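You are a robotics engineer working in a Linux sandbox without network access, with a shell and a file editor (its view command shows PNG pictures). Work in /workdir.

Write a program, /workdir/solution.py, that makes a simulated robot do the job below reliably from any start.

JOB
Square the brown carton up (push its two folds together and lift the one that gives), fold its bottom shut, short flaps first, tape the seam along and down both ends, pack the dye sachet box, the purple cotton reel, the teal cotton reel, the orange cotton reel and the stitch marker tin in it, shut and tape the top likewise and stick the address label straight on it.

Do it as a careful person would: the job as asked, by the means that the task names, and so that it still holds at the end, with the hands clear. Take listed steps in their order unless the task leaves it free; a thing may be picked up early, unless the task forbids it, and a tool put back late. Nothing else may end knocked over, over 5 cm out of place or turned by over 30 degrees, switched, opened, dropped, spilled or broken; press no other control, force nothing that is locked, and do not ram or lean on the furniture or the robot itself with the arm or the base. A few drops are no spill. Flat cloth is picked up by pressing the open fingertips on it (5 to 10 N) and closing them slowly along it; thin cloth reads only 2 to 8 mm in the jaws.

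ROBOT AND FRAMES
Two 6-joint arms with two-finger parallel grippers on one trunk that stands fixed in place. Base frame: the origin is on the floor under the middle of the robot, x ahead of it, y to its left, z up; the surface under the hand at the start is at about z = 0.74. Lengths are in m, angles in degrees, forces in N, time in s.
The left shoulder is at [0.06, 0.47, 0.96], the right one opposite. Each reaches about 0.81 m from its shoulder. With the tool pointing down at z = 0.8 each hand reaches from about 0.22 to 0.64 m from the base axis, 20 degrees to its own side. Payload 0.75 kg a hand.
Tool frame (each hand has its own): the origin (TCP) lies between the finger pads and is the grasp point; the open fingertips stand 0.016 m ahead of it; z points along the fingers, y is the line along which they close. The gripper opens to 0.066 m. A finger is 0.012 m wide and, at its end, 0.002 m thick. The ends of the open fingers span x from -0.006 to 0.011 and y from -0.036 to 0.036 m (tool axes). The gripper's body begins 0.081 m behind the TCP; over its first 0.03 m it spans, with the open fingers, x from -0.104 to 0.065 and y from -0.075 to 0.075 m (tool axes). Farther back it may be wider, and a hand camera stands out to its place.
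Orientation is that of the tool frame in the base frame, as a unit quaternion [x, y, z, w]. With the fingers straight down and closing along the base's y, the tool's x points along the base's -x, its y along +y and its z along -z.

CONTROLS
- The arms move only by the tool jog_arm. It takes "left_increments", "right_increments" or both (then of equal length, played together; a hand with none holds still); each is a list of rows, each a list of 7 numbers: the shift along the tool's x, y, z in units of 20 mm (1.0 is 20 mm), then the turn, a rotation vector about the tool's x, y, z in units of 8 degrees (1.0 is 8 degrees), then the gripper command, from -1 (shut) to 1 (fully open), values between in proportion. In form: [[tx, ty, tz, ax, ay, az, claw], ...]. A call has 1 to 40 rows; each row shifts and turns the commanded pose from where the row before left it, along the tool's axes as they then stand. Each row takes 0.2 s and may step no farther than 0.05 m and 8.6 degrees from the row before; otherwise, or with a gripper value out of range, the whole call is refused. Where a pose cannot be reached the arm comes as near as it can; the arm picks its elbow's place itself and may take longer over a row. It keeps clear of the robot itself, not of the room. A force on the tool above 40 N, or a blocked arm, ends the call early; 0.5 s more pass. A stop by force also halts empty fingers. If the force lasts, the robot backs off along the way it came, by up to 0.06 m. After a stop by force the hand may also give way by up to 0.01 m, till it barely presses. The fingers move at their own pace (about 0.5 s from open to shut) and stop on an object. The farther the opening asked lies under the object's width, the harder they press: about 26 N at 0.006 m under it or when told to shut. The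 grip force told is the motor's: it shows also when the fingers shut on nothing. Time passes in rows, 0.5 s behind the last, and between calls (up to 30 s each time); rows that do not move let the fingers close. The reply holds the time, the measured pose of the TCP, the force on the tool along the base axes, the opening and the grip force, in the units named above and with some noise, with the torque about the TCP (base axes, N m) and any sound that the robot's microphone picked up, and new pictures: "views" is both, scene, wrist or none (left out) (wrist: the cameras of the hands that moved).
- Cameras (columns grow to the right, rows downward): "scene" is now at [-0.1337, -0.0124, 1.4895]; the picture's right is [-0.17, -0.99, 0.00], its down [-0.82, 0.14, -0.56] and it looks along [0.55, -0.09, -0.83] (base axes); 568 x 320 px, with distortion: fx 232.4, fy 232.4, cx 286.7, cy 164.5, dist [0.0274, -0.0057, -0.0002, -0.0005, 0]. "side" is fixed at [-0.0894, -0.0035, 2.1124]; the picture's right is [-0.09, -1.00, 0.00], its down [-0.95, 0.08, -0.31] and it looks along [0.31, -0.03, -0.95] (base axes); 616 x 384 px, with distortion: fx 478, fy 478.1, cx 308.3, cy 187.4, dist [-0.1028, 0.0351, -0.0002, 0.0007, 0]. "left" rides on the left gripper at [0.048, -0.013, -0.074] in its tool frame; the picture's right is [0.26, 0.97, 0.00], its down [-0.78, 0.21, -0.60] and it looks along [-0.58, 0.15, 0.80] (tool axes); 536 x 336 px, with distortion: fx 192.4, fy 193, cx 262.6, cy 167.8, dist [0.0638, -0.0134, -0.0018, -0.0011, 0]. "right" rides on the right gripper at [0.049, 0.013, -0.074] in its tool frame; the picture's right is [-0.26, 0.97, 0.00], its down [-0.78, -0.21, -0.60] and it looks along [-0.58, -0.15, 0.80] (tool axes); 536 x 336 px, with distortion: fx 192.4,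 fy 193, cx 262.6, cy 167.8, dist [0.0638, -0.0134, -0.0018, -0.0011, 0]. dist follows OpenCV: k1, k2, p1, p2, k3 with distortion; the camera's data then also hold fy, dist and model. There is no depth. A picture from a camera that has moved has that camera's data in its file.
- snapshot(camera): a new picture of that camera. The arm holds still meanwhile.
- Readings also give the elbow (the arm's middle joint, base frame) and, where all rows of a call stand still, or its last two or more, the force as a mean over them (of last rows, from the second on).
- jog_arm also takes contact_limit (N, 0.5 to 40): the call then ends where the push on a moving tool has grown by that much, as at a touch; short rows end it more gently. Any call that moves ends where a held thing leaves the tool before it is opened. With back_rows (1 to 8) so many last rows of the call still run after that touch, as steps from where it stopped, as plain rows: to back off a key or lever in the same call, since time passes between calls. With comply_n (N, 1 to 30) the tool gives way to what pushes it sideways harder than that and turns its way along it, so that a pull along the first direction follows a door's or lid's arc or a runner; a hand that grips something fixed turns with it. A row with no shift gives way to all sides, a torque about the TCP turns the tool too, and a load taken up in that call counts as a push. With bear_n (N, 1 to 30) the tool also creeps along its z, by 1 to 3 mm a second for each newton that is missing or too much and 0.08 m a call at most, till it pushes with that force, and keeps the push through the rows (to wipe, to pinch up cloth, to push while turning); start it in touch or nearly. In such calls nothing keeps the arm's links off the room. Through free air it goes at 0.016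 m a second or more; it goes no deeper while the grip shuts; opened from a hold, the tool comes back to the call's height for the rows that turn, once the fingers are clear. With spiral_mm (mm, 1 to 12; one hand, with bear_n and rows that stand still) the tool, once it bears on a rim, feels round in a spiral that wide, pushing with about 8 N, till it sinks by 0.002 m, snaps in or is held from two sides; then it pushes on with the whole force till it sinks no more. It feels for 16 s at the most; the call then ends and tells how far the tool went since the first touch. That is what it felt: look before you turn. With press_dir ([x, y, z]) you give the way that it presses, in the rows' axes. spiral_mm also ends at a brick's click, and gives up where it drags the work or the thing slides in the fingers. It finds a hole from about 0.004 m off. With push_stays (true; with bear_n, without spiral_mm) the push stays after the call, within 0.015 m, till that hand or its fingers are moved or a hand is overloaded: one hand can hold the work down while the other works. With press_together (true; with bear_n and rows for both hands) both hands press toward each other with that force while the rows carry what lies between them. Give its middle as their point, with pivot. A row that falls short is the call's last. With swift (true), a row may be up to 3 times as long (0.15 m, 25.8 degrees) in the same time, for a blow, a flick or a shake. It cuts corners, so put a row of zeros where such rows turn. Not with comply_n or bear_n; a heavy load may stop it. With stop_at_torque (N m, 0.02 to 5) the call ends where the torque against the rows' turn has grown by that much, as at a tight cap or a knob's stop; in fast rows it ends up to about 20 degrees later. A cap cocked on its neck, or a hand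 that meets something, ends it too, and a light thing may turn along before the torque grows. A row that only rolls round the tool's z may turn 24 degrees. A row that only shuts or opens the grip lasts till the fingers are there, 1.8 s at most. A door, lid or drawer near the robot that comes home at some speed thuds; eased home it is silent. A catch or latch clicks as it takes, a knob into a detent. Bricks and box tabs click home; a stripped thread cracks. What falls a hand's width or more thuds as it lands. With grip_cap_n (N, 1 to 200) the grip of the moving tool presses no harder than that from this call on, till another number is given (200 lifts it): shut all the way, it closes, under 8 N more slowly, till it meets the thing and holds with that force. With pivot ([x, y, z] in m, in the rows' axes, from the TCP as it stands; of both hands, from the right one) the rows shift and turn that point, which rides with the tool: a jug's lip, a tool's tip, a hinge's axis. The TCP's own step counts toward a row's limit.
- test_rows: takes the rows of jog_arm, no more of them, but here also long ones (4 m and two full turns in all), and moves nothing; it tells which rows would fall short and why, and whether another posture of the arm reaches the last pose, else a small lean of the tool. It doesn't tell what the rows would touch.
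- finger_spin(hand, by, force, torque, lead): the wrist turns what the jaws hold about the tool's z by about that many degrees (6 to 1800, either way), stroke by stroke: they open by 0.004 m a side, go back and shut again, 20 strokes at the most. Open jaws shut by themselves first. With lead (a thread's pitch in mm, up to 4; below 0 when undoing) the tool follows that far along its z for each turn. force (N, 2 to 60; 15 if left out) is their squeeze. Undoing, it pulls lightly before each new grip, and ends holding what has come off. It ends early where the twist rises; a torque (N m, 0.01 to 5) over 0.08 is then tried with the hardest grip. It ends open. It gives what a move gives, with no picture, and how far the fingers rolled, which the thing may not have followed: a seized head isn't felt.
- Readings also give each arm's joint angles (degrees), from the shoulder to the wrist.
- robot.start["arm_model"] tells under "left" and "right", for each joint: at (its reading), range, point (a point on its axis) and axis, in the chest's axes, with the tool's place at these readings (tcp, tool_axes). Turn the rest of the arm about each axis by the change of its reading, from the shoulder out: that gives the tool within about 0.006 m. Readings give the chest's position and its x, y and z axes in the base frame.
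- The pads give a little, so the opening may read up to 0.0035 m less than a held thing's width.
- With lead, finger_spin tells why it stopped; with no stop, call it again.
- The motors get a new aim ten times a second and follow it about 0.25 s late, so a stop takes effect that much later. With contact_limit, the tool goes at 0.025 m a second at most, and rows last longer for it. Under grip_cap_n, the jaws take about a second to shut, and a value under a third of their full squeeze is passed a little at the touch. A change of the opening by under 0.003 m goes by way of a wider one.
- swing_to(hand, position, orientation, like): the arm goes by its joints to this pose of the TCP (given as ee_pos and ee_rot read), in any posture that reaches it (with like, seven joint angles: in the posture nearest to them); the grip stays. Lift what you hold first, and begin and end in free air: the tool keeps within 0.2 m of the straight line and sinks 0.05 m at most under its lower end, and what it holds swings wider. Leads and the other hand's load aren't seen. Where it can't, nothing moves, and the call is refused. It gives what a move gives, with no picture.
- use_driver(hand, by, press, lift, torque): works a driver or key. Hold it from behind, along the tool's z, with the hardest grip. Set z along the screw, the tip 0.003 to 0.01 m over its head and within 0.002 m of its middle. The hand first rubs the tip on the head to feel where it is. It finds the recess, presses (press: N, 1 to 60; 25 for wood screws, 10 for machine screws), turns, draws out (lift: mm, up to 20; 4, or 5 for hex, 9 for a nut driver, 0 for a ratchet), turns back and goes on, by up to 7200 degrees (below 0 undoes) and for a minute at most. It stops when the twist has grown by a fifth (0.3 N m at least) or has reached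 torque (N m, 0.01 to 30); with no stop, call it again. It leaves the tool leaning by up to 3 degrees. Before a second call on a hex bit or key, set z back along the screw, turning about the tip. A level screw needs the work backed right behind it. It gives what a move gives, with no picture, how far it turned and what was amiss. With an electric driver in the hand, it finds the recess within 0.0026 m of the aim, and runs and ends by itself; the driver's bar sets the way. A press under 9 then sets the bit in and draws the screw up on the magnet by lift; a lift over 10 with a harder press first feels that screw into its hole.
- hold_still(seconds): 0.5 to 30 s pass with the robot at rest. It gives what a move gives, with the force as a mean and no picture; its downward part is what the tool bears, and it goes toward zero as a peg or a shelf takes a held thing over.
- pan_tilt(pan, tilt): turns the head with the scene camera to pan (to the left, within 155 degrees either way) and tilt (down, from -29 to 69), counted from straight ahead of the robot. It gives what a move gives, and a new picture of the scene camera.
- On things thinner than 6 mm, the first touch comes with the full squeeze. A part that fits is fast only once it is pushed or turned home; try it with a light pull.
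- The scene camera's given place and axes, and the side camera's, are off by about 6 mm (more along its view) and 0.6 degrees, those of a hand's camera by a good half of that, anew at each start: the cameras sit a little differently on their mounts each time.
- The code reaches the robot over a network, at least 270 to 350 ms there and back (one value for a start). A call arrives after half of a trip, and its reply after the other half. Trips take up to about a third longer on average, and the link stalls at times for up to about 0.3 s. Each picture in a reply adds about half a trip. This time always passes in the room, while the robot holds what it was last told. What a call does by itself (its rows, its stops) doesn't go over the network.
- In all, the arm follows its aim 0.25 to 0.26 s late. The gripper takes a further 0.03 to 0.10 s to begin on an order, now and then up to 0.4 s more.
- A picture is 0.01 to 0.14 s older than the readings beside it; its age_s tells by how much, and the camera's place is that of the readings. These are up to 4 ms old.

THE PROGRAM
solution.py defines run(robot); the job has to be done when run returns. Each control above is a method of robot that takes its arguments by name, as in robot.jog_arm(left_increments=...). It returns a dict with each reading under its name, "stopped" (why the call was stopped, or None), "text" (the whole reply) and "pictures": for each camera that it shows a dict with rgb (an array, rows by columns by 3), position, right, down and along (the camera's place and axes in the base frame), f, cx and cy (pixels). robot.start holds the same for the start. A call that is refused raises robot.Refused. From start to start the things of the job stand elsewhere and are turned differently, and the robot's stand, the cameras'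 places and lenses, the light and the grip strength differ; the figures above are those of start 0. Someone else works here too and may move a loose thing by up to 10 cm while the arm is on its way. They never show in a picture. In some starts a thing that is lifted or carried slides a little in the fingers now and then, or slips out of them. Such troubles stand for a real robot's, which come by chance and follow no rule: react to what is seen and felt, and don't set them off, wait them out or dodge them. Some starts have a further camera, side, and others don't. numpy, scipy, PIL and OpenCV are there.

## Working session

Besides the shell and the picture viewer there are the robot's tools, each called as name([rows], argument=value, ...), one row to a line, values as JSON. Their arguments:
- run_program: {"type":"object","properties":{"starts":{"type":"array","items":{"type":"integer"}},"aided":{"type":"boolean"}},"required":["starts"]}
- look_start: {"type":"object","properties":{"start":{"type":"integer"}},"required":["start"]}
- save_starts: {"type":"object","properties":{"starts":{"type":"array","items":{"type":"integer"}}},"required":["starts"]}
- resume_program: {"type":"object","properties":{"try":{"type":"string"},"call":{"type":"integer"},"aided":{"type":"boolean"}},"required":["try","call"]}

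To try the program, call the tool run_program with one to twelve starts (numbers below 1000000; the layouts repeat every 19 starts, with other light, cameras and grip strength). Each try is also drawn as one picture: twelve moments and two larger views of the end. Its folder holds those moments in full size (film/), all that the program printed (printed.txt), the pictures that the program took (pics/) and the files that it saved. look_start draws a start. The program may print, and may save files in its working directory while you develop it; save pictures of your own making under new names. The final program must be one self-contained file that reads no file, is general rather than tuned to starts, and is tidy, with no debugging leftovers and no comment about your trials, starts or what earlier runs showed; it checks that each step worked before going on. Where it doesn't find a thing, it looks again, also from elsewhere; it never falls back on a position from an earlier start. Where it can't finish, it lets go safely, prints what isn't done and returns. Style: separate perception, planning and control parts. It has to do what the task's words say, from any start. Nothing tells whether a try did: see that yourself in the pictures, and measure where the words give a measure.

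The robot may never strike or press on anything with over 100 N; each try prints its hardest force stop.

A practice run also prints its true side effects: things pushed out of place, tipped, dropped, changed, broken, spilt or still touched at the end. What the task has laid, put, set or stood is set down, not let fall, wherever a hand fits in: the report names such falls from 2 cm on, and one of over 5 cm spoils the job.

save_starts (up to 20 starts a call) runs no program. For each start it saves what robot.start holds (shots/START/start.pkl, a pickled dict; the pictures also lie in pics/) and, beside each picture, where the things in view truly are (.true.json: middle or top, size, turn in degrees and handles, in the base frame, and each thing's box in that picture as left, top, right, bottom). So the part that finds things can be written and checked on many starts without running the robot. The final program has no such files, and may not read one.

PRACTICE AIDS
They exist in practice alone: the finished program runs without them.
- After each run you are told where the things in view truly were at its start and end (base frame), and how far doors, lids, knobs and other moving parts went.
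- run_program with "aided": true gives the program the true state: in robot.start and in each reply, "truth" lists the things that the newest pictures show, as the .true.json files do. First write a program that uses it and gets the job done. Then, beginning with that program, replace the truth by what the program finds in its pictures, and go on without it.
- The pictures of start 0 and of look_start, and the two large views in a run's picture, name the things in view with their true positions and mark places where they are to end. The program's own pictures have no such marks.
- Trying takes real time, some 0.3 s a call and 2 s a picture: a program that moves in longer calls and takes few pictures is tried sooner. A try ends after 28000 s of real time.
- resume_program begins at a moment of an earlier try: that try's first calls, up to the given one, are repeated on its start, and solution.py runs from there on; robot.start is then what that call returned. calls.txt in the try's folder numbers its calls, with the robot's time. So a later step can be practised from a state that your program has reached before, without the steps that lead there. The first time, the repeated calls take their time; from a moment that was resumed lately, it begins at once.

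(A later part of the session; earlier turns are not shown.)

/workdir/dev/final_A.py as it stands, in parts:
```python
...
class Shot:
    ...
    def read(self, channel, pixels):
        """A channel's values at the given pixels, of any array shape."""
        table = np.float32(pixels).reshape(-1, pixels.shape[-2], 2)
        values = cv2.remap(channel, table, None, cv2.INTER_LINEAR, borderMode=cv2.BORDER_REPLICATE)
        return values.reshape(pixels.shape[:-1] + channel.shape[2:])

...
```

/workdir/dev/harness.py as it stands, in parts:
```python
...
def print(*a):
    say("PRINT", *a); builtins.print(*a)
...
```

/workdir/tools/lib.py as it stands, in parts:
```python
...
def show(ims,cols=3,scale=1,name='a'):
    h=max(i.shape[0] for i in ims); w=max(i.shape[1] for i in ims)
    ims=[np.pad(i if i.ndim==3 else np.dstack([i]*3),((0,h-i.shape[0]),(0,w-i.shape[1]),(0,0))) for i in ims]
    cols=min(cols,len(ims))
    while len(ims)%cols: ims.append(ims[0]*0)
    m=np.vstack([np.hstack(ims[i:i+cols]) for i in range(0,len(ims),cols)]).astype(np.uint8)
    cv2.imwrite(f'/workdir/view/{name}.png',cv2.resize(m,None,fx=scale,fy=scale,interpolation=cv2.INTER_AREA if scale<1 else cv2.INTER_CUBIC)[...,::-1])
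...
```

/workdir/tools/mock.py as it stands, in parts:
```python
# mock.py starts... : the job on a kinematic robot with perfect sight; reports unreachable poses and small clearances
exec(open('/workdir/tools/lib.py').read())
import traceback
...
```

run_program(starts=[296,297,298,299,300,301,302,303,304,305,306,307])

```text
start 296: the program ran to its end; ended at 1117 s after 452 calls; force stops 0; side effects: none; picture: runs/119_start296/film.png
truly, at the start (base frame, m): brown carton middle [0.362, -0.177, 0.742], turned -84.0 degrees; dye sachet box middle [0.53, 0.242, 0.755], turned -79.0 degrees; brown carton inside top [0.318, -0.182, 0.818], turned -84.0 degrees; purple cotton reel middle [0.271, 0.013, 0.761], turned 67.0 degrees; teal cotton reel middle [0.408, 0.294, 0.761], turned -115.0 degrees; orange cotton reel middle [0.369, 0.082, 0.761], turned -10.0 degrees; stitch marker tin middle [0.37, 0.16, 0.753], turned -8.0 degrees; address label middle [0.485, 0.098, 0.815], turned -108.0 degrees; label feeder middle [0.509, 0.09, 0.777], turned -108.0 degrees; brown carton left wall middle [0.358, -0.143, 0.748], turned to 2.0 degrees (shut 90.0, open 0.0); brown carton left bottom flap middle [0.273, -0.152, 0.748], turned to 0.0 degrees (shut 90.0, open 0.0); brown carton front bottom flap middle [0.274, -0.187, 0.742], turned to 0.0 degrees (shut 90.0, open 0.0); brown carton left top flap middle [0.442, -0.133, 0.748], turned to 0.0 degrees (shut 90.0, open 0.0); brown carton front top flap middle [0.45, -0.167, 0.742], turned to 0.0 degrees (shut 90.0, open 0.0); brown carton back wall middle [0.379, -0.326, 0.751], turned to 178.0 degrees (shut 90.0, open 0.0); brown carton back bottom flap middle [0.29, -0.336, 0.751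], turned to 0.0 degrees (shut 90.0, open 0.0)
truly, at the end (base frame, m): brown carton middle [0.388, -0.017, 0.792], turned -42.0 degrees; dye sachet box middle [0.295, -0.082, 0.761], turned -131.0 degrees; brown carton inside top [0.337, -0.074, 0.748], turned -42.0 degrees; purple cotton reel middle [0.325, -0.126, 0.767], turned -35.0 degrees; orange cotton reel middle [0.354, -0.028, 0.766], turned 23.0 degrees; stitch marker tin middle [0.359, -0.057, 0.801], turned 85.0 degrees; address label middle [0.356, -0.053, 0.845], turned -131.0 degrees; red tape gun middle [0.447, -0.574, 0.769], turned 16.0 degrees
truly, parts that move: brown carton left wall turns from 90 (shut) to 0 (open) degrees: 2 at the start, 2 to 135 on the way, 87.5 at the end; brown carton left bottom flap turns from 90 (shut) to 0 (open) degrees: 0 at the start, 0 to 172 on the way, 89.8 at the end; brown carton front bottom flap turns from 90 (shut) to 0 (open) degrees: 0 at the start, 0 to 90.7 on the way, 90.1 at the end; brown carton left top flap turns from 90 (shut) to 0 (open) degrees: 0 at the start, 0 to 172 on the way, 104 at the end; brown carton front top flap turns from 90 (shut) to 0 (open) degrees: 0 at the start, -75.4 to 90.7 on the way, 90.7 at the end; brown carton back wall turns from 90 (shut) to 0 (open) degrees: 178 at the start, 45 to 178 on the way, 92.5 at the end; brown carton back bottom flap turns from 90 (shut) to 0 (open) degrees: 0 at the start, 0 to 90.7 on the way, 90.1 at the end; brown carton back top flap turns from 90 (shut) to 0 (open) degrees: 0 at the start, -77.2 to 90.7 on the way, 90.4 at the end
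The carton is packed, taped and labelled.

start 297: the program ran to its end; ended at 1839 s after 735 calls; force stops 0; side effects: none; picture: runs/119_start297/film.png
truly, at the start (base frame, m): brown carton middle [0.35, -0.147, 0.742], turned -78.0 degrees; dye sachet box middle [0.258, 0.274, 0.755], turned 161.0 degrees; brown carton inside top [0.306, -0.156, 0.818], turned -78.0 degrees; purple cotton reel middle [0.382, 0.226, 0.761], turned -56.0 degrees; teal cotton reel middle [0.248, 0.042, 0.761], turned -80.0 degrees; orange cotton reel middle [0.39, 0.016, 0.761], turned 96.0 degrees; stitch marker tin middle [0.363, 0.102, 0.753], turned -30.0 degrees; address label middle [0.484, 0.084, 0.815], turned -96.0 degrees; brown carton left wall middle [0.343, -0.113, 0.748], turned to 2.0 degrees (shut 90.0, open 0.0); brown carton front top flap middle [0.437, -0.129, 0.742], turned to 0.0 degrees (shut 90.0, open 0.0); brown carton back wall middle [0.38, -0.294, 0.751], turned to 178.0 degrees (shut 90.0, open 0.0); brown carton left top flap middle [0.426, -0.096, 0.748], turned to 0.0 degrees (shut 90.0, open 0.0); brown carton back top flap middle [0.467, -0.276, 0.751], turned to 0.0 degrees (shut 90.0, open 0.0); brown carton front bottom flap middle [0.263, -0.165, 0.742], turned to 0.0 degrees (shut 90.0, open 0.0); brown carton left bottom flap middle [0.26, -0.13, 0.748], turned to 0.0 degrees (shut 90.0, open 0.0); label feeder middle [0.51, 0.081, 0.777], turned -96.0 degrees
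truly, at the end (base frame, m): brown carton middle [0.409, -0.02, 0.792], turned -42.0 degrees; dye sachet box middle [0.314, -0.088, 0.761], turned -130.0 degrees; brown carton inside top [0.357, -0.077, 0.748], turned -42.0 degrees; purple cotton reel middle [0.346, -0.128, 0.767], turned -114.0 degrees; teal cotton reel middle [0.384, -0.082, 0.767], turned 106.0 degrees; orange cotton reel middle [0.374, -0.031, 0.766], turned -37.0 degrees; stitch marker tin middle [0.378, -0.056, 0.801], turned 2.0 degrees; address label middle [0.484, 0.084, 0.815], turned -96.0 degrees; red tape gun middle [0.373, -0.552, 0.769], turned -3.0 degrees
truly, parts that move: brown carton left wall turns from 90 (shut) to 0 (open) degrees: 2 at the start, 2 to 135 on the way, 87.6 at the end; brown carton front top flap turns from 90 (shut) to 0 (open) degrees: 0 at the start, -82.1 to 90.7 on the way, 90.7 at the end; brown carton back wall turns from 90 (shut) to 0 (open) degrees: 178 at the start, 45 to 178 on the way, 92.4 at the end; brown carton left top flap turns from 90 (shut) to 0 (open) degrees: 0 at the start, 0 to 172 on the way, 104.1 at the end; brown carton back top flap turns from 90 (shut) to 0 (open) degrees: 0 at the start, -78 to 90.7 on the way, 90.3 at the end; brown carton front bottom flap turns from 90 (shut) to 0 (open) degrees: 0 at the start, -1.4 to 90.7 on the way, 90 at the end; brown carton left bottom flap turns from 90 (shut) to 0 (open) degrees: 0 at the start, 0 to 172 on the way, 89.7 at the end; brown carton back bottom flap turns from 90 (shut) to 0 (open) degrees: 0 at the start, -1.5 to 90.7 on the way, 90 at the end
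Trying again: the tape does not run along the seam and down both ends.
Trying again: the tape does not run along the seam and down both ends.
Trying again: the tape does not run along the seam and down both ends.
Trying again: the tape does not run along the seam and down both ends.
Trying again: the tape does not run along the seam and down both ends.
Stopped: the tape does not run along the seam and down both ends. Not done: tape the top, take the label, stick the label on, smooth the label, take the hands clear.

start 298: the program ran to its end; ended at 1320 s after 544 calls; force stops 0; side effects: none; picture: runs/119_start298/film.png
truly, at the start (base frame, m): brown carton middle [0.336, -0.261, 0.742], turned -90.0 degrees; dye sachet box middle [0.304, 0.121, 0.755], turned 20.0 degrees; brown carton inside top [0.291, -0.261, 0.818], turned -90.0 degrees; purple cotton reel middle [0.333, -0.08, 0.761], turned 81.0 degrees; teal cotton reel middle [0.295, 0.229, 0.761], turned -146.0 degrees; orange cotton reel middle [0.408, 0.098, 0.761], turned 88.0 degrees; stitch marker tin middle [0.255, -0.018, 0.753], turned -139.0 degrees; address label middle [0.476, -0.028, 0.815], turned -83.0 degrees; brown carton left wall middle [0.336, -0.226, 0.748], turned to 2.0 degrees (shut 90.0, open 0.0); brown carton left bottom flap middle [0.251, -0.225, 0.748], turned to 0.0 degrees (shut 90.0, open 0.0); brown carton left top flap middle [0.421, -0.226, 0.748], turned to 0.0 degrees (shut 90.0, open 0.0); brown carton front bottom flap middle [0.247, -0.26, 0.742], turned to 0.0 degrees (shut 90.0, open 0.0); brown carton front top flap middle [0.424, -0.261, 0.742], turned to 0.0 degrees (shut 90.0, open 0.0); brown carton back wall middle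 [0.335, -0.411, 0.751], turned to 178.0 degrees (shut 90.0, open 0.0); label feeder middle [0.502, -0.025, 0.777], turned -83.0 degrees; brown carton back bottom flap middle [0.246, -0.41, 0.751], turned to 0.0 degrees (shut 90.0, open 0.0)
truly, at the end (base frame, m): brown carton middle [0.419, -0.134, 0.792], turned -38.0 degrees; dye sachet box middle [0.323, -0.202, 0.762], turned -131.0 degrees; brown carton inside top [0.372, -0.194, 0.748], turned -38.0 degrees; purple cotton reel middle [0.36, -0.247, 0.766], turned -15.0 degrees; teal cotton reel middle [0.398, -0.194, 0.766], turned -108.0 degrees; orange cotton reel middle [0.386, -0.142, 0.767], turned -159.0 degrees; stitch marker tin middle [0.389, -0.169, 0.801], turned 137.0 degrees; address label middle [0.396, -0.168, 0.845], turned -126.0 degrees; red tape gun middle [0.378, -0.694, 0.769], turned 12.0 degrees; brown carton back top flap middle [0.353, -0.229, 0.843], turned to 90.6 degrees (shut 90.0, open 0.0); brown carton back wall middle [0.329, -0.259, 0.792], turned to 92.6 degrees (shut 90.0, open 0.0); brown carton right top flap middle [0.432, -0.244, 0.83], turned to 103.6 degrees (shut 90.0, open 0.0)
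truly, parts that move: brown carton left wall turns from 90 (shut) to 0 (open) degrees: 2 at the start, 2 to 135 on the way, 87.4 at the end; brown carton left bottom flap turns from 90 (shut) to 0 (open) degrees: 0 at the start, 0 to 172 on the way, 89.7 at the end; brown carton left top flap turns from 90 (shut) to 0 (open) degrees: 0 at the start, 0 to 172 on the way, 103.6 at the end; brown carton front bottom flap turns from 90 (shut) to 0 (open) degrees: 0 at the start, -0.4 to 90.7 on the way, 90 at the end; brown carton front top flap turns from 90 (shut) to 0 (open) degrees: 0 at the start, -76.9 to 90.7 on the way, 90.7 at the end; brown carton back wall turns from 90 (shut) to 0 (open) degrees: 178 at the start, 45 to 178 on the way, 92.6 at the end; brown carton back bottom flap turns from 90 (shut) to 0 (open) degrees: 0 at the start, 0 to 90.7 on the way, 90 at the end; brown carton back top flap turns from 90 (shut) to 0 (open) degrees: 0 at the start, -77.7 to 90.7 on the way, 90.6 at the end
Trying again: the purple cotton reel is not where it was.
The carton is packed, taped and labelled.

start 299: the program ran to its end; ended at 1145 s after 468 calls; force stops 0; side effects: none; picture: runs/119_start299/film.png
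truly, at the start (base frame, m): dye sachet box middle [0.406, 0.216, 0.755], turned 13.0 degrees; brown carton inside top [0.3, -0.124, 0.818], turned -87.0 degrees; purple cotton reel middle [0.274, 0.055, 0.761], turned -64.0 degrees; teal cotton reel middle [0.297, 0.171, 0.761], turned 1.0 degrees; orange cotton reel middle [0.378, 0.115, 0.761], turned -141.0 degrees; stitch marker tin middle [0.439, 0.308, 0.753], turned 134.0 degrees; address label middle [0.525, 0.182, 0.815], turned -105.0 degrees; label feeder middle [0.55, 0.175, 0.777], turned -105.0 degrees; brown carton left bottom flap middle [0.258, -0.091, 0.748], turned to 0.0 degrees (shut 90.0, open 0.0); brown carton left wall middle [0.343, -0.087, 0.748], turned to 2.0 degrees (shut 90.0, open 0.0); brown carton front bottom flap middle [0.256, -0.127, 0.742], turned to 0.0 degrees (shut 90.0, open 0.0); brown carton left top flap middle [0.428, -0.083, 0.748], turned to 0.0 degrees (shut 90.0, open 0.0); brown carton front top flap middle [0.433, -0.118, 0.742], turned to 0.0 degrees (shut 90.0, open 0.0); brown carton back bottom flap middle [0.263, -0.276, 0.751], turned to 0.0 degrees (shut 90.0, open 0.0); brown carton back wall middle [0.352, -0.272, 0.751], turned to 178.0 degrees (shut 90.0, open 0.0); brown carton back top flap middle [0.44, -0.268, 0.751], turned to 0.0 degrees (shut 90.0, open 0.0)
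truly, at the end (base frame, m): brown carton middle [0.396, -0.044, 0.792], turned -34.0 degrees; dye sachet box middle [0.319, -0.116, 0.761], turned -124.0 degrees; brown carton inside top [0.353, -0.108, 0.748], turned -34.0 degrees; purple cotton reel middle [0.351, -0.16, 0.767], turned -173.0 degrees; teal cotton reel middle [0.383, -0.108, 0.767], turned 171.0 degrees; orange cotton reel middle [0.367, -0.059, 0.766], turned -37.0 degrees; stitch marker tin middle [0.375, -0.085, 0.801], turned -139.0 degrees; address label middle [0.372, -0.08, 0.845], turned -124.0 degrees; red tape gun middle [0.414, -0.51, 0.769], turned 1.0 degrees
truly, parts that move: brown carton left bottom flap turns from 90 (shut) to 0 (open) degrees: 0 at the start, 0 to 172 on the way, 89.8 at the end; brown carton left wall turns from 90 (shut) to 0 (open) degrees: 2 at the start, 2 to 135 on the way, 87.5 at the end; brown carton front bottom flap turns from 90 (shut) to 0 (open) degrees: 0 at the start, -1.5 to 90.7 on the way, 90.1 at the end; brown carton left top flap turns from 90 (shut) to 0 (open) degrees: 0 at the start, 0 to 172 on the way, 104.9 at the end; brown carton front top flap turns from 90 (shut) to 0 (open) degrees: 0 at the start, -74.8 to 90.7 on the way, 90.7 at the end; brown carton back bottom flap turns from 90 (shut) to 0 (open) degrees: 0 at the start, 0 to 90.7 on the way, 90.1 at the end; brown carton back wall turns from 90 (shut) to 0 (open) degrees: 178 at the start, 45 to 178 on the way, 92.5 at the end; brown carton back top flap turns from 90 (shut) to 0 (open) degrees: 0 at the start, -76.8 to 90.7 on the way, 90.7 at the end
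Trying again: the teal cotton reel is not where it was.
The carton is packed, taped and labelled.

start 300: the program ran to its end; ended at 1137 s after 458 calls; force stops 0; side effects: none; picture: runs/119_start300/film.png
truly, at the start (base frame, m): brown carton middle [0.442, -0.045, 0.742], turned -90.0 degrees; dye sachet box middle [0.449, 0.183, 0.755], turned 10.0 degrees; brown carton inside top [0.397, -0.045, 0.818], turned -90.0 degrees; purple cotton reel middle [0.362, 0.306, 0.761], turned -159.0 degrees; teal cotton reel middle [0.337, 0.23, 0.761], turned -80.0 degrees; orange cotton reel middle [0.479, 0.308, 0.761], turned -128.0 degrees; stitch marker tin middle [0.38, 0.399, 0.753], turned 77.0 degrees; address label middle [0.562, 0.23, 0.815], turned -90.0 degrees; brown carton left bottom flap middle [0.357, -0.01, 0.748], turned to 0.0 degrees (shut 90.0, open 0.0); brown carton front bottom flap middle [0.353, -0.045, 0.742], turned to 0.0 degrees (shut 90.0, open 0.0); label feeder middle [0.588, 0.23, 0.777], turned -90.0 degrees; brown carton left wall middle [0.442, -0.01, 0.748], turned to 2.0 degrees (shut 90.0, open 0.0); brown carton back bottom flap middle [0.353, -0.195, 0.751], turned to 0.0 degrees (shut 90.0, open 0.0); brown carton back wall middle [0.442, -0.195, 0.751], turned to 178.0 degrees (shut 90.0, open 0.0); brown carton left top flap middle [0.527, -0.01, 0.748], turned to 0.0 degrees (shut 90.0, open 0.0); brown carton front top flap middle [0.531, -0.045, 0.742], turned to 0.0 degrees (shut 90.0, open 0.0)
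truly, at the end (base frame, m): brown carton middle [0.404, -0.039, 0.792], turned -33.0 degrees; dye sachet box middle [0.323, -0.117, 0.761], turned -123.0 degrees; purple cotton reel middle [0.357, -0.157, 0.767], turned 153.0 degrees; teal cotton reel middle [0.387, -0.105, 0.767], turned -1.0 degrees; orange cotton reel middle [0.373, -0.053, 0.766], turned 6.0 degrees; stitch marker tin middle [0.381, -0.084, 0.801], turned 88.0 degrees; address label middle [0.38, -0.077, 0.845], turned -123.0 degrees; red tape gun middle [0.473, -0.455, 0.769], turned 10.0 degrees
truly, parts that move: brown carton left bottom flap turns from 90 (shut) to 0 (open) degrees: 0 at the start, 0 to 172 on the way, 89.8 at the end; brown carton front bottom flap turns from 90 (shut) to 0 (open) degrees: 0 at the start, 0 to 90.7 on the way, 90.1 at the end; brown carton left wall turns from 90 (shut) to 0 (open) degrees: 2 at the start, 2 to 135 on the way, 87.5 at the end; brown carton back bottom flap turns from 90 (shut) to 0 (open) degrees: 0 at the start, 0 to 90.7 on the way, 90.1 at the end; brown carton back wall turns from 90 (shut) to 0 (open) degrees: 178 at the start, 45 to 178 on the way, 92.5 at the end; brown carton left top flap turns from 90 (shut) to 0 (open) degrees: 0 at the start, -0.8 to 172 on the way, 103.6 at the end; brown carton front top flap turns from 90 (shut) to 0 (open) degrees: 0 at the start, -70.6 to 90.7 on the way, 90.7 at the end; brown carton back top flap turns from 90 (shut) to 0 (open) degrees: 0 at the start, -76.2 to 90.7 on the way, 90.5 at the end
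Trying again: stopped in row 4 (left hand): the held thing left the tool.
The carton is packed, taped and labelled.

start 301: the program ran to its end; ended at 1282 s after 536 calls; force stops 0; side effects: none; picture: runs/119_start301/film.png
truly, at the start (base frame, m): brown carton middle [0.343, -0.254, 0.742], turned -86.0 degrees; dye sachet box middle [0.274, 0.121, 0.755], turned -52.0 degrees; brown carton inside top [0.299, -0.257, 0.818], turned -86.0 degrees; purple cotton reel middle [0.356, -0.051, 0.761], turned 141.0 degrees; teal cotton reel middle [0.42, 0.211, 0.761], turned 5.0 degrees; orange cotton reel middle [0.364, 0.099, 0.761], turned 16.0 degrees; stitch marker tin middle [0.263, -0.082, 0.753], turned 171.0 degrees; address label middle [0.525, -0.014, 0.815], turned -74.0 degrees; label feeder middle [0.55, -0.007, 0.777], turned -74.0 degrees; brown carton left wall middle [0.341, -0.219, 0.748], turned to 2.0 degrees (shut 90.0, open 0.0); brown carton left bottom flap middle [0.256, -0.225, 0.748], turned to 0.0 degrees (shut 90.0, open 0.0); brown carton front bottom flap middle [0.255, -0.26, 0.742], turned to 0.0 degrees (shut 90.0, open 0.0); brown carton left top flap middle [0.426, -0.214, 0.748], turned to 0.0 degrees (shut 90.0, open 0.0); brown carton front top flap middle [0.432, -0.248, 0.742], turned to 0.0 degrees (shut 90.0, open 0.0); brown carton back wall middle [0.353, -0.404, 0.751], turned to 178.0 degrees (shut 90.0, open 0.0); brown carton back bottom flap middle [0.264, -0.41, 0.751], turned to 0.0 degrees (shut 90.0, open 0.0)
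truly, at the end (base frame, m): brown carton middle [0.407, -0.155, 0.792], turned -43.0 degrees; dye sachet box middle [0.314, -0.223, 0.761], turned 48.0 degrees; brown carton inside top [0.354, -0.211, 0.748], turned -43.0 degrees; purple cotton reel middle [0.34, -0.266, 0.767], turned 99.0 degrees; teal cotton reel middle [0.384, -0.215, 0.767], turned 56.0 degrees; orange cotton reel middle [0.373, -0.161, 0.767], turned 128.0 degrees; stitch marker tin middle [0.376, -0.192, 0.801], turned -21.0 degrees; address label middle [0.38, -0.193, 0.845], turned -132.0 degrees; red tape gun middle [0.367, -0.686, 0.769], turned 19.0 degrees; brown carton back top flap middle [0.333, -0.244, 0.843], turned to 90.5 degrees (shut 90.0, open 0.0); brown carton right top flap middle [0.41, -0.266, 0.83], turned to 103.7 degrees (shut 90.0, open 0.0); brown carton back wall middle [0.306, -0.271, 0.792], turned to 92.5 degrees (shut 90.0, open 0.0); brown carton right wall middle [0.438, -0.29, 0.792], turned to 87.5 degrees (shut 90.0, open 0.0)
truly, parts that move: brown carton left wall turns from 90 (shut) to 0 (open) degrees: 2 at the start, 2 to 135 on the way, 87.5 at the end; brown carton left bottom flap turns from 90 (shut) to 0 (open) degrees: 0 at the start, 0 to 172 on the way, 89.8 at the end; brown carton front bottom flap turns from 90 (shut) to 0 (open) degrees: 0 at the start, -1.4 to 90.7 on the way, 90.1 at the end; brown carton left top flap turns from 90 (shut) to 0 (open) degrees: 0 at the start, 0 to 172 on the way, 103.9 at the end; brown carton front top flap turns from 90 (shut) to 0 (open) degrees: 0 at the start, -78.1 to 90.7 on the way, 90.7 at the end; brown carton back wall turns from 90 (shut) to 0 (open) degrees: 178 at the start, 45 to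 178 on the way, 92.5 at the end; brown carton back bottom flap turns from 90 (shut) to 0 (open) degrees: 0 at the start, 0 to 90.7 on the way, 90.1 at the end; brown carton back top flap turns from 90 (shut) to 0 (open) degrees: 0 at the start, -77.9 to 90.7 on the way, 90.5 at the end
The carton is packed, taped and labelled.

start 302: the program ran to its end; ended at 1129 s after 464 calls; force stops 0; side effects: none; picture: runs/119_start302/film.png
truly, at the start (base frame, m): brown carton middle [0.375, -0.176, 0.742], turned -87.0 degrees; dye sachet box middle [0.454, 0.089, 0.755], turned 164.0 degrees; brown carton inside top [0.33, -0.179, 0.818], turned -87.0 degrees; purple cotton reel middle [0.359, 0.183, 0.761], turned 49.0 degrees; teal cotton reel middle [0.449, 0.201, 0.761], turned -4.0 degrees; orange cotton reel middle [0.566, 0.244, 0.761], turned 87.0 degrees; stitch marker tin middle [0.347, 0.038, 0.753], turned -125.0 degrees; address label middle [0.588, 0.122, 0.815], turned -110.0 degrees; brown carton left wall middle [0.373, -0.141, 0.748], turned to 2.0 degrees (shut 90.0, open 0.0); brown carton left bottom flap middle [0.288, -0.146, 0.748], turned to 0.0 degrees (shut 90.0, open 0.0); brown carton front bottom flap middle [0.286, -0.181, 0.742], turned to 0.0 degrees (shut 90.0, open 0.0); brown carton left top flap middle [0.458, -0.136, 0.748], turned to 0.0 degrees (shut 90.0, open 0.0); brown carton front top flap middle [0.464, -0.171, 0.742], turned to 0.0 degrees (shut 90.0, open 0.0); brown carton back wall middle [0.384, -0.326, 0.751], turned to 178.0 degrees (shut 90.0, open 0.0); brown carton back bottom flap middle [0.295, -0.331, 0.751], turned to 0.0 degrees (shut 90.0, open 0.0); brown carton back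 top flap middle [0.472, -0.321, 0.751], turned to 0.0 degrees (shut 90.0, open 0.0)
truly, at the end (base frame, m): brown carton middle [0.393, -0.036, 0.792], turned -33.0 degrees; dye sachet box middle [0.313, -0.116, 0.761], turned 57.0 degrees; brown carton inside top [0.351, -0.1, 0.748], turned -33.0 degrees; purple cotton reel middle [0.349, -0.157, 0.767], turned 61.0 degrees; teal cotton reel middle [0.378, -0.103, 0.767], turned 92.0 degrees; orange cotton reel middle [0.361, -0.054, 0.766], turned -154.0 degrees; stitch marker tin middle [0.368, -0.08, 0.801], turned -7.0 degrees; address label middle [0.372, -0.075, 0.845], turned -122.0 degrees; red tape gun middle [0.478, -0.593, 0.769], turned -8.0 degrees
truly, parts that move: brown carton left wall turns from 90 (shut) to 0 (open) degrees: 2 at the start, 2 to 135 on the way, 87.4 at the end; brown carton left bottom flap turns from 90 (shut) to 0 (open) degrees: 0 at the start, 0 to 172 on the way, 89.8 at the end; brown carton front bottom flap turns from 90 (shut) to 0 (open) degrees: 0 at the start, -1.5 to 90.7 on the way, 90.1 at the end; brown carton left top flap turns from 90 (shut) to 0 (open) degrees: 0 at the start, -1.7 to 168.3 on the way, 101.2 at the end; brown carton front top flap turns from 90 (shut) to 0 (open) degrees: 0 at the start, -74.6 to 90.6 on the way, 90.6 at the end; brown carton back wall turns from 90 (shut) to 0 (open) degrees: 178 at the start, 45 to 178 on the way, 92.6 at the end; brown carton back bottom flap turns from 90 (shut) to 0 (open) degrees: 0 at the start, -1.1 to 90.7 on the way, 90.1 at the end; brown carton back top flap turns from 90 (shut) to 0 (open) degrees: 0 at the start, -77.4 to 90.7 on the way, 90.6 at the end
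The carton is packed, taped and labelled.

start 303: the program ran to its end; ended at 1288 s after 520 calls; force stops 0; side effects: none; picture: runs/119_start303/film.png
truly, at the start (base frame, m): dye sachet box middle [0.238, 0.268, 0.755], turned -109.0 degrees; brown carton inside top [0.27, -0.096, 0.818], turned -99.0 degrees; purple cotton reel middle [0.237, 0.088, 0.761], turned -87.0 degrees; teal cotton reel middle [0.388, 0.237, 0.761], turned 24.0 degrees; orange cotton reel middle [0.377, 0.098, 0.761], turned 18.0 degrees; stitch marker tin middle [0.265, 0.168, 0.753], turned -7.0 degrees; address label middle [0.526, 0.14, 0.815], turned -89.0 degrees; brown carton left wall middle [0.32, -0.068, 0.748], turned to 2.0 degrees (shut 90.0, open 0.0); brown carton left bottom flap middle [0.236, -0.055, 0.748], turned to 0.0 degrees (shut 90.0, open 0.0); brown carton front bottom flap middle [0.226, -0.089, 0.742], turned to 0.0 degrees (shut 90.0, open 0.0); brown carton left top flap middle [0.403, -0.082, 0.748], turned to 0.0 degrees (shut 90.0, open 0.0); brown carton front top flap middle [0.402, -0.117, 0.742], turned to 0.0 degrees (shut 90.0, open 0.0); brown carton back wall middle [0.29, -0.251, 0.751], turned to 178.0 degrees (shut 90.0, open 0.0); brown carton back bottom flap middle [0.202, -0.236, 0.751], turned to 0.0 degrees (shut 90.0, open 0.0); label feeder middle [0.552, 0.141, 0.777], turned -89.0 degrees; brown carton back top flap middle [0.377, -0.265, 0.751], turned to 0.0 degrees (shut 90.0, open 0.0)
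truly, at the end (base frame, m): brown carton middle [0.396, -0.001, 0.792], turned -42.0 degrees; dye sachet box middle [0.307, -0.065, 0.761], turned -132.0 degrees; brown carton inside top [0.345, -0.058, 0.748], turned -42.0 degrees; purple cotton reel middle [0.338, -0.11, 0.767], turned -128.0 degrees; teal cotton reel middle [0.372, -0.067, 0.767], turned 81.0 degrees; orange cotton reel middle [0.36, -0.017, 0.766], turned 128.0 degrees; stitch marker tin middle [0.365, -0.043, 0.801], turned 132.0 degrees; address label middle [0.365, -0.037, 0.845], turned -132.0 degrees; red tape gun middle [0.392, -0.548, 0.769], turned 16.0 degrees
truly, parts that move: brown carton left wall turns from 90 (shut) to 0 (open) degrees: 2 at the start, 2 to 135 on the way, 87.5 at the end; brown carton left bottom flap turns from 90 (shut) to 0 (open) degrees: 0 at the start, 0 to 172 on the way, 89.8 at the end; brown carton front bottom flap turns from 90 (shut) to 0 (open) degrees: 0 at the start, 0 to 90.7 on the way, 90.1 at the end; brown carton left top flap turns from 90 (shut) to 0 (open) degrees: 0 at the start, 0 to 172 on the way, 105 at the end; brown carton front top flap turns from 90 (shut) to 0 (open) degrees: 0 at the start, -76.7 to 90.7 on the way, 90.7 at the end; brown carton back wall turns from 90 (shut) to 0 (open) degrees: 178 at the start, 45 to 178 on the way, 92.5 at the end; brown carton back bottom flap turns from 90 (shut) to 0 (open) degrees: 0 at the start, 0 to 90.8 on the way, 90.1 at the end; brown carton back top flap turns from 90 (shut) to 0 (open) degrees: 0 at the start, -78.2 to 90.7 on the way, 90.5 at the end
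Trying again: the tape does not run along the seam and down both ends.
The carton is packed, taped and labelled.

start 304: the program ran to its end; ended at 1227 s after 526 calls; force stops 0; side effects: none; picture: runs/119_start304/film.png
truly, at the start (base frame, m): brown carton middle [0.423, -0.14, 0.742], turned -93.0 degrees; dye sachet box middle [0.375, 0.277, 0.755], turned 152.0 degrees; brown carton inside top [0.378, -0.138, 0.818], turned -93.0 degrees; purple cotton reel middle [0.33, 0.113, 0.761], turned -58.0 degrees; teal cotton reel middle [0.291, 0.198, 0.761], turned 88.0 degrees; orange cotton reel middle [0.391, 0.032, 0.761], turned 100.0 degrees; stitch marker tin middle [0.533, 0.047, 0.753], turned 99.0 degrees; address label middle [0.478, 0.156, 0.815], turned -92.0 degrees; brown carton left bottom flap middle [0.34, -0.1, 0.748], turned to 0.0 degrees (shut 90.0, open 0.0); brown carton front bottom flap middle [0.334, -0.135, 0.742], turned to 0.0 degrees (shut 90.0, open 0.0); brown carton left wall middle [0.425, -0.105, 0.748], turned to 2.0 degrees (shut 90.0, open 0.0); brown carton back bottom flap middle [0.326, -0.285, 0.751], turned to 0.0 degrees (shut 90.0, open 0.0); brown carton back wall middle [0.415, -0.29, 0.751], turned to 178.0 degrees (shut 90.0, open 0.0); brown carton left top flap middle [0.51, -0.11, 0.748], turned to 0.0 degrees (shut 90.0, open 0.0); brown carton front top flap middle [0.512, -0.145, 0.742], turned to 0.0 degrees (shut 90.0, open 0.0); brown carton back top flap middle [0.503, -0.295, 0.751], turned to 0.0 degrees (shut 90.0, open 0.0)
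truly, at the end (base frame, m): brown carton middle [0.4, -0.047, 0.792], turned -33.0 degrees; dye sachet box middle [0.318, -0.124, 0.762], turned 57.0 degrees; brown carton inside top [0.358, -0.111, 0.748], turned -33.0 degrees; purple cotton reel middle [0.353, -0.163, 0.766], turned -133.0 degrees; teal cotton reel middle [0.387, -0.11, 0.767], turned -170.0 degrees; orange cotton reel middle [0.364, -0.055, 0.767], turned -22.0 degrees; stitch marker tin middle [0.369, -0.085, 0.801], turned -84.0 degrees; address label middle [0.374, -0.085, 0.845], turned -124.0 degrees; red tape gun middle [0.503, -0.585, 0.769], turned 11.0 degrees
truly, parts that move: brown carton left bottom flap turns from 90 (shut) to 0 (open) degrees: 0 at the start, 0 to 172 on the way, 89.7 at the end; brown carton front bottom flap turns from 90 (shut) to 0 (open) degrees: 0 at the start, -0.2 to 90.7 on the way, 90 at the end; brown carton left wall turns from 90 (shut) to 0 (open) degrees: 2 at the start, 2 to 135 on the way, 87.5 at the end; brown carton back bottom flap turns from 90 (shut) to 0 (open) degrees: 0 at the start, 0 to 90.7 on the way, 90 at the end; brown carton back wall turns from 90 (shut) to 0 (open) degrees: 178 at the start, 45 to 178 on the way, 92.5 at the end; brown carton left top flap turns from 90 (shut) to 0 (open) degrees: 0 at the start, 0 to 172 on the way, 103.7 at the end; brown carton front top flap turns from 90 (shut) to 0 (open) degrees: 0 at the start, -72.7 to 90.7 on the way, 90.7 at the end; brown carton back top flap turns from 90 (shut) to 0 (open) degrees: 0 at the start, -76.9 to 90.7 on the way, 90.5 at the end
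Trying again: the teal cotton reel is not where it was.
The carton is packed, taped and labelled.

start 305: the program ran to its end; ended at 1310 s after 564 calls; force stops 1, the hardest at 40 N; side effects: none; picture: runs/119_start305/film.png
truly, at the start (base frame, m): brown carton middle [0.309, -0.041, 0.742], turned -99.0 degrees; dye sachet box middle [0.361, 0.315, 0.755], turned 94.0 degrees; brown carton inside top [0.265, -0.034, 0.818], turned -99.0 degrees; purple cotton reel middle [0.277, 0.151, 0.761], turned -111.0 degrees; teal cotton reel middle [0.248, 0.369, 0.761], turned 143.0 degrees; orange cotton reel middle [0.364, 0.137, 0.761], turned 84.0 degrees; stitch marker tin middle [0.268, 0.247, 0.753], turned 105.0 degrees; address label middle [0.476, 0.234, 0.815], turned -94.0 degrees; brown carton left wall middle [0.315, -0.006, 0.748], turned to 2.0 degrees (shut 90.0, open 0.0); brown carton left bottom flap middle [0.231, 0.007, 0.748], turned to 0.0 degrees (shut 90.0, open 0.0); brown carton front bottom flap middle [0.222, -0.028, 0.742], turned to 0.0 degrees (shut 90.0, open 0.0); brown carton left top flap middle [0.399, -0.019, 0.748], turned to 0.0 degrees (shut 90.0, open 0.0); brown carton front top flap middle [0.397, -0.055, 0.742], turned to 0.0 degrees (shut 90.0, open 0.0); brown carton back wall middle [0.287, -0.189, 0.751], turned to 178.0 degrees (shut 90.0, open 0.0); brown carton back bottom flap middle [0.199, -0.176, 0.751], turned to 0.0 degrees (shut 90.0, open 0.0); label feeder middle [0.502, 0.232, 0.777], turned -94.0 degrees
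truly, at the end (base frame, m): brown carton middle [0.394, -0.035, 0.792], turned -32.0 degrees; dye sachet box middle [0.316, -0.114, 0.761], turned 59.0 degrees; purple cotton reel middle [0.354, -0.15, 0.767], turned 173.0 degrees; teal cotton reel middle [0.383, -0.099, 0.767], turned -33.0 degrees; orange cotton reel middle [0.366, -0.05, 0.766], turned -51.0 degrees; stitch marker tin middle [0.376, -0.074, 0.801], turned -78.0 degrees; address label middle [0.374, -0.07, 0.845], turned -122.0 degrees; red tape gun middle [0.368, -0.377, 0.769], turned 23.0 degrees
truly, parts that move: brown carton left wall turns from 90 (shut) to 0 (open) degrees: 2 at the start, 2 to 135 on the way, 87.4 at the end; brown carton left bottom flap turns from 90 (shut) to 0 (open) degrees: 0 at the start, 0 to 172 on the way, 89.8 at the end; brown carton front bottom flap turns from 90 (shut) to 0 (open) degrees: 0 at the start, -0.9 to 90.7 on the way, 90.1 at the end; brown carton left top flap turns from 90 (shut) to 0 (open) degrees: 0 at the start, 0 to 172 on the way, 104.9 at the end; brown carton front top flap turns from 90 (shut) to 0 (open) degrees: 0 at the start, -71.9 to 90.7 on the way, 90.7 at the end; brown carton back wall turns from 90 (shut) to 0 (open) degrees: 178 at the start, 45 to 178 on the way, 92.6 at the end; brown carton back bottom flap turns from 90 (shut) to 0 (open) degrees: 0 at the start, 0 to 90.7 on the way, 90.1 at the end; brown carton back top flap turns from 90 (shut) to 0 (open) degrees: 0 at the start, -75.3 to 90.7 on the way, 90.3 at the end
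Trying again: stopped in row 31 (right hand): the force on the tool passed its limit at 40 N (the readings are from after the stop).
The carton is packed, taped and labelled.

start 306: the program ran to its end; ended at 1076 s after 440 calls; force stops 1, the hardest at 43 N; side effects: none; picture: runs/119_start306/film.png
truly, at the start (base frame, m): brown carton middle [0.374, -0.109, 0.742], turned -90.0 degrees; dye sachet box middle [0.275, 0.239, 0.755], turned -164.0 degrees; brown carton inside top [0.329, -0.109, 0.818], turned -90.0 degrees; purple cotton reel middle [0.298, 0.109, 0.761], turned 97.0 degrees; teal cotton reel middle [0.398, 0.306, 0.761], turned -82.0 degrees; orange cotton reel middle [0.381, 0.105, 0.761], turned -106.0 degrees; stitch marker tin middle [0.467, 0.058, 0.753], turned 30.0 degrees; address label middle [0.462, 0.18, 0.815], turned -90.0 degrees; label feeder middle [0.488, 0.18, 0.777], turned -90.0 degrees; brown carton left bottom flap middle [0.289, -0.074, 0.748], turned to 0.0 degrees (shut 90.0, open 0.0); brown carton front bottom flap middle [0.285, -0.109, 0.742], turned to 0.0 degrees (shut 90.0, open 0.0); brown carton left wall middle [0.374, -0.074, 0.748], turned to 2.0 degrees (shut 90.0, open 0.0); brown carton back bottom flap middle [0.286, -0.259, 0.751], turned to 0.0 degrees (shut 90.0, open 0.0); brown carton left top flap middle [0.459, -0.073, 0.748], turned to 0.0 degrees (shut 90.0, open 0.0); brown carton front top flap middle [0.463, -0.108, 0.742], turned to 0.0 degrees (shut 90.0, open 0.0); brown carton back wall middle [0.375, -0.259, 0.751], turned to 178.0 degrees (shut 90.0, open 0.0)
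truly, at the end (base frame, m): brown carton middle [0.402, -0.036, 0.792], turned -37.0 degrees; dye sachet box middle [0.317, -0.107, 0.761], turned -128.0 degrees; brown carton inside top [0.356, -0.097, 0.748], turned -37.0 degrees; purple cotton reel middle [0.348, -0.151, 0.767], turned 46.0 degrees; teal cotton reel middle [0.38, -0.1, 0.766], turned -28.0 degrees; orange cotton reel middle [0.364, -0.048, 0.767], turned -124.0 degrees; stitch marker tin middle [0.373, -0.074, 0.801], turned 128.0 degrees; address label middle [0.37, -0.071, 0.845], turned -127.0 degrees; red tape gun middle [0.379, -0.505, 0.769], turned 10.0 degrees
truly, parts that move: brown carton left bottom flap turns from 90 (shut) to 0 (open) degrees: 0 at the start, 0 to 172 on the way, 89.8 at the end; brown carton front bottom flap turns from 90 (shut) to 0 (open) degrees: 0 at the start, 0 to 90.7 on the way, 90.1 at the end; brown carton left wall turns from 90 (shut) to 0 (open) degrees: 2 at the start, 2 to 135 on the way, 87.5 at the end; brown carton back bottom flap turns from 90 (shut) to 0 (open) degrees: 0 at the start, 0 to 90.7 on the way, 90.1 at the end; brown carton left top flap turns from 90 (shut) to 0 (open) degrees: 0 at the start, 0 to 172 on the way, 104 at the end; brown carton front top flap turns from 90 (shut) to 0 (open) degrees: 0 at the start, -74.5 to 90.7 on the way, 90.7 at the end; brown carton back wall turns from 90 (shut) to 0 (open) degrees: 178 at the start, 45 to 178 on the way, 92.5 at the end; brown carton back top flap turns from 90 (shut) to 0 (open) degrees: 0 at the start, -75.2 to 90.7 on the way, 90.5 at the end
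The carton is packed, taped and labelled.

start 307: the program ran to its end; ended at 1291 s after 550 calls; force stops 0; side effects: none; picture: runs/119_start307/film.png
truly, at the start (base frame, m): brown carton middle [0.342, -0.245, 0.742], turned -90.0 degrees; dye sachet box middle [0.337, 0.106, 0.755], turned 145.0 degrees; brown carton inside top [0.297, -0.245, 0.818], turned -90.0 degrees; purple cotton reel middle [0.311, 0.19, 0.761], turned -174.0 degrees; teal cotton reel middle [0.237, 0.03, 0.761], turned -80.0 degrees; orange cotton reel middle [0.364, -0.047, 0.761], turned -165.0 degrees; stitch marker tin middle [0.432, -0.097, 0.753], turned 177.0 degrees; address label middle [0.462, 0.03, 0.815], turned -90.0 degrees; brown carton back wall middle [0.342, -0.395, 0.751], turned to 178.0 degrees (shut 90.0, open 0.0); brown carton back top flap middle [0.431, -0.395, 0.751], turned to 0.0 degrees (shut 90.0, open 0.0); brown carton front top flap middle [0.431, -0.245, 0.742], turned to 0.0 degrees (shut 90.0, open 0.0); brown carton back bottom flap middle [0.253, -0.395, 0.751], turned to 0.0 degrees (shut 90.0, open 0.0); brown carton left wall middle [0.342, -0.21, 0.748], turned to 2.0 degrees (shut 90.0, open 0.0); brown carton left top flap middle [0.427, -0.21, 0.748], turned to 0.0 degrees (shut 90.0, open 0.0); brown carton front bottom flap middle [0.253, -0.245, 0.742], turned to 0.0 degrees (shut 90.0, open 0.0); leaflet middle [0.641, -0.32, 0.873], turned -90.0 degrees
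truly, at the end (base frame, m): brown carton middle [0.394, -0.109, 0.792], turned -34.0 degrees; dye sachet box middle [0.315, -0.184, 0.761], turned 54.0 degrees; brown carton inside top [0.351, -0.173, 0.748], turned -34.0 degrees; purple cotton reel middle [0.35, -0.223, 0.767], turned -163.0 degrees; teal cotton reel middle [0.378, -0.174, 0.767], turned 152.0 degrees; orange cotton reel middle [0.363, -0.121, 0.767], turned 13.0 degrees; stitch marker tin middle [0.373, -0.15, 0.801], turned 177.0 degrees; address label middle [0.372, -0.148, 0.845], turned -122.0 degrees; red tape gun middle [0.365, -0.641, 0.769], turned 23.0 degrees; brown carton back top flap middle [0.335, -0.208, 0.843], turned to 90.6 degrees (shut 90.0, open 0.0); brown carton back wall middle [0.314, -0.24, 0.792], turned to 92.5 degrees (shut 90.0, open 0.0); brown carton right top flap middle [0.415, -0.217, 0.83], turned to 103.8 degrees (shut 90.0, open 0.0)
truly, parts that move: brown carton back wall turns from 90 (shut) to 0 (open) degrees: 178 at the start, 45 to 178 on the way, 92.5 at the end; brown carton back top flap turns from 90 (shut) to 0 (open) degrees: 0 at the start, -77.1 to 90.7 on the way, 90.6 at the end; brown carton front top flap turns from 90 (shut) to 0 (open) degrees: 0 at the start, -75.2 to 90.7 on the way, 90.7 at the end; brown carton back bottom flap turns from 90 (shut) to 0 (open) degrees: 0 at the start, 0 to 90.7 on the way, 90 at the end; brown carton left wall turns from 90 (shut) to 0 (open) degrees: 2 at the start, 2 to 135.1 on the way, 87.5 at the end; brown carton left top flap turns from 90 (shut) to 0 (open) degrees: 0 at the start, 0 to 172 on the way, 103.9 at the end; brown carton front bottom flap turns from 90 (shut) to 0 (open) degrees: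 0 at the start, 0 to 90.7 on the way, 90 at the end; brown carton left bottom flap turns from 90 (shut) to 0 (open) degrees: 0 at the start, 0 to 172 on the way, 89.7 at the end
Trying again: the stitch marker tin is not where it was.
The carton is packed, taped and labelled.
```

```bash
cd /workdir; ls runs/119_start297 runs/119_start297/film; ls runs/119_start297/pics | grep png | tail -75 | tr '\n' ' '; tail -5 runs/119_start297/calls.txt | cut -c1-200
```

```text
runs/119_start297:
calls.txt
film
film.png
pics
printed.txt
solution.py

runs/119_start297/film:
00_0s.png
01_184s.png
02_453s.png
03_820s.png
04_1039s.png
05_1195s.png
06_1342s.png
07_1498s.png
08_1576s.png
09_1684s.png
10_1737s.png
11_1839s.png
529_left.png 530_right.png 531_scene.png 536_left.png 537_right.png 538_scene.png 541_left.png 542_right.png 543_scene.png 545_right.png 547_right.png 558_scene.png 562_left.png 563_scene.png 583_right.png 586_left.png 587_right.png 588_scene.png 591_left.png 592_right.png 593_scene.png 598_left.png 599_right.png 600_scene.png 603_left.png 604_right.png 605_scene.png 607_right.png 609_right.png 620_scene.png 624_left.png 625_scene.png 645_right.png 648_left.png 649_right.png 650_scene.png 653_left.png 654_right.png 655_scene.png 660_left.png 661_right.png 662_scene.png 665_left.png 666_right.png 667_scene.png 669_right.png 671_right.png 682_scene.png 686_left.png 687_scene.png 706_right.png 710_left.png 711_right.png 712_scene.png 715_left.png 716_right.png 717_scene.png 722_left.png 723_right.png 724_scene.png 727_left.png 728_right.png 729_scene.png 731_right.png 733_right.png 743_scene.png 747_left.png 748_scene.png 767_right.png 770_left.png 771_right.png 772_scene.png 775_left.png 776_right.png 777_scene.png 731 1828.4 s snapshot
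732 1828.9 s snapshot
733 1829.4 s snapshot
734 1834.2 s jog_arm
735 1838.6 s jog_arm
```

View /workdir/runs/119_start297/film.png

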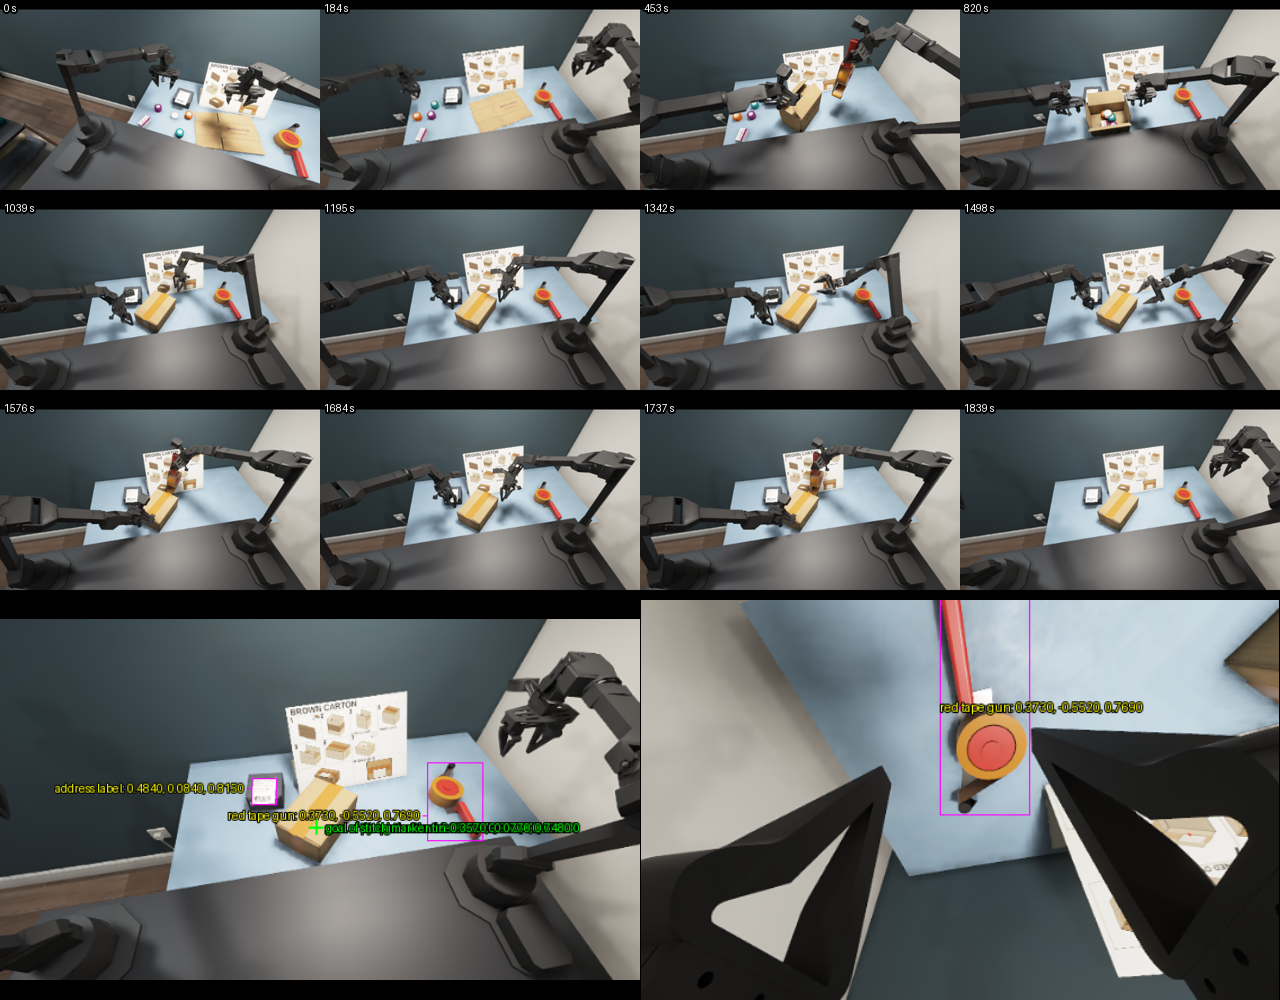

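```bash
cd /workdir && cat > /tmp/a.py <<'E'
exec(open('/workdir/tools/lib.py').read())
d='/workdir/runs/119_start297/pics/'
fs=sorted(glob.glob(d+'*.png')); names=[os.path.basename(f)[:-4] for f in fs]
print(' '.join(names[-110:-70]))
ims=[]
for n in ['529_left','530_right','591_left','592_right','775_left','776_right']:
    im=cv2.imread(d+n+'.png')[...,::-1].copy(); cv2.putText(im,n,(5,20),0,0.7,(255,255,0),2); ims.append(im)
show(ims,2,1.3)
E
python3 /tmp/a.py; cat runs/119_start297/pics/776_right.json | head -c 900
```

```text
395_scene 402_left 403_right 404_scene 411_scene 416_left 417_right 418_scene 421_right 423_right 434_scene 438_left 439_scene 459_right 462_left 463_right 464_scene 467_left 468_right 469_scene 474_left 475_right 476_scene 479_left 480_right 481_scene 483_right 485_right 496_scene 500_left 501_scene 521_right 524_left 525_right 526_scene 529_left 530_right 531_scene 536_left 537_right
{"position": [0.4883, -0.318, 0.9379], "right": [0.9865, -0.033, -0.1605], "down": [-0.1519, -0.5525, -0.8195], "along": [-0.0616, 0.8329, -0.5501], "f": 192.4, "cx": 262.6, "cy": 167.8, "fy": 193.0, "dist": [0.0638, -0.0134, -0.0018, -0.0011, 0], "model": "radial", "age_s": 0.039}
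```

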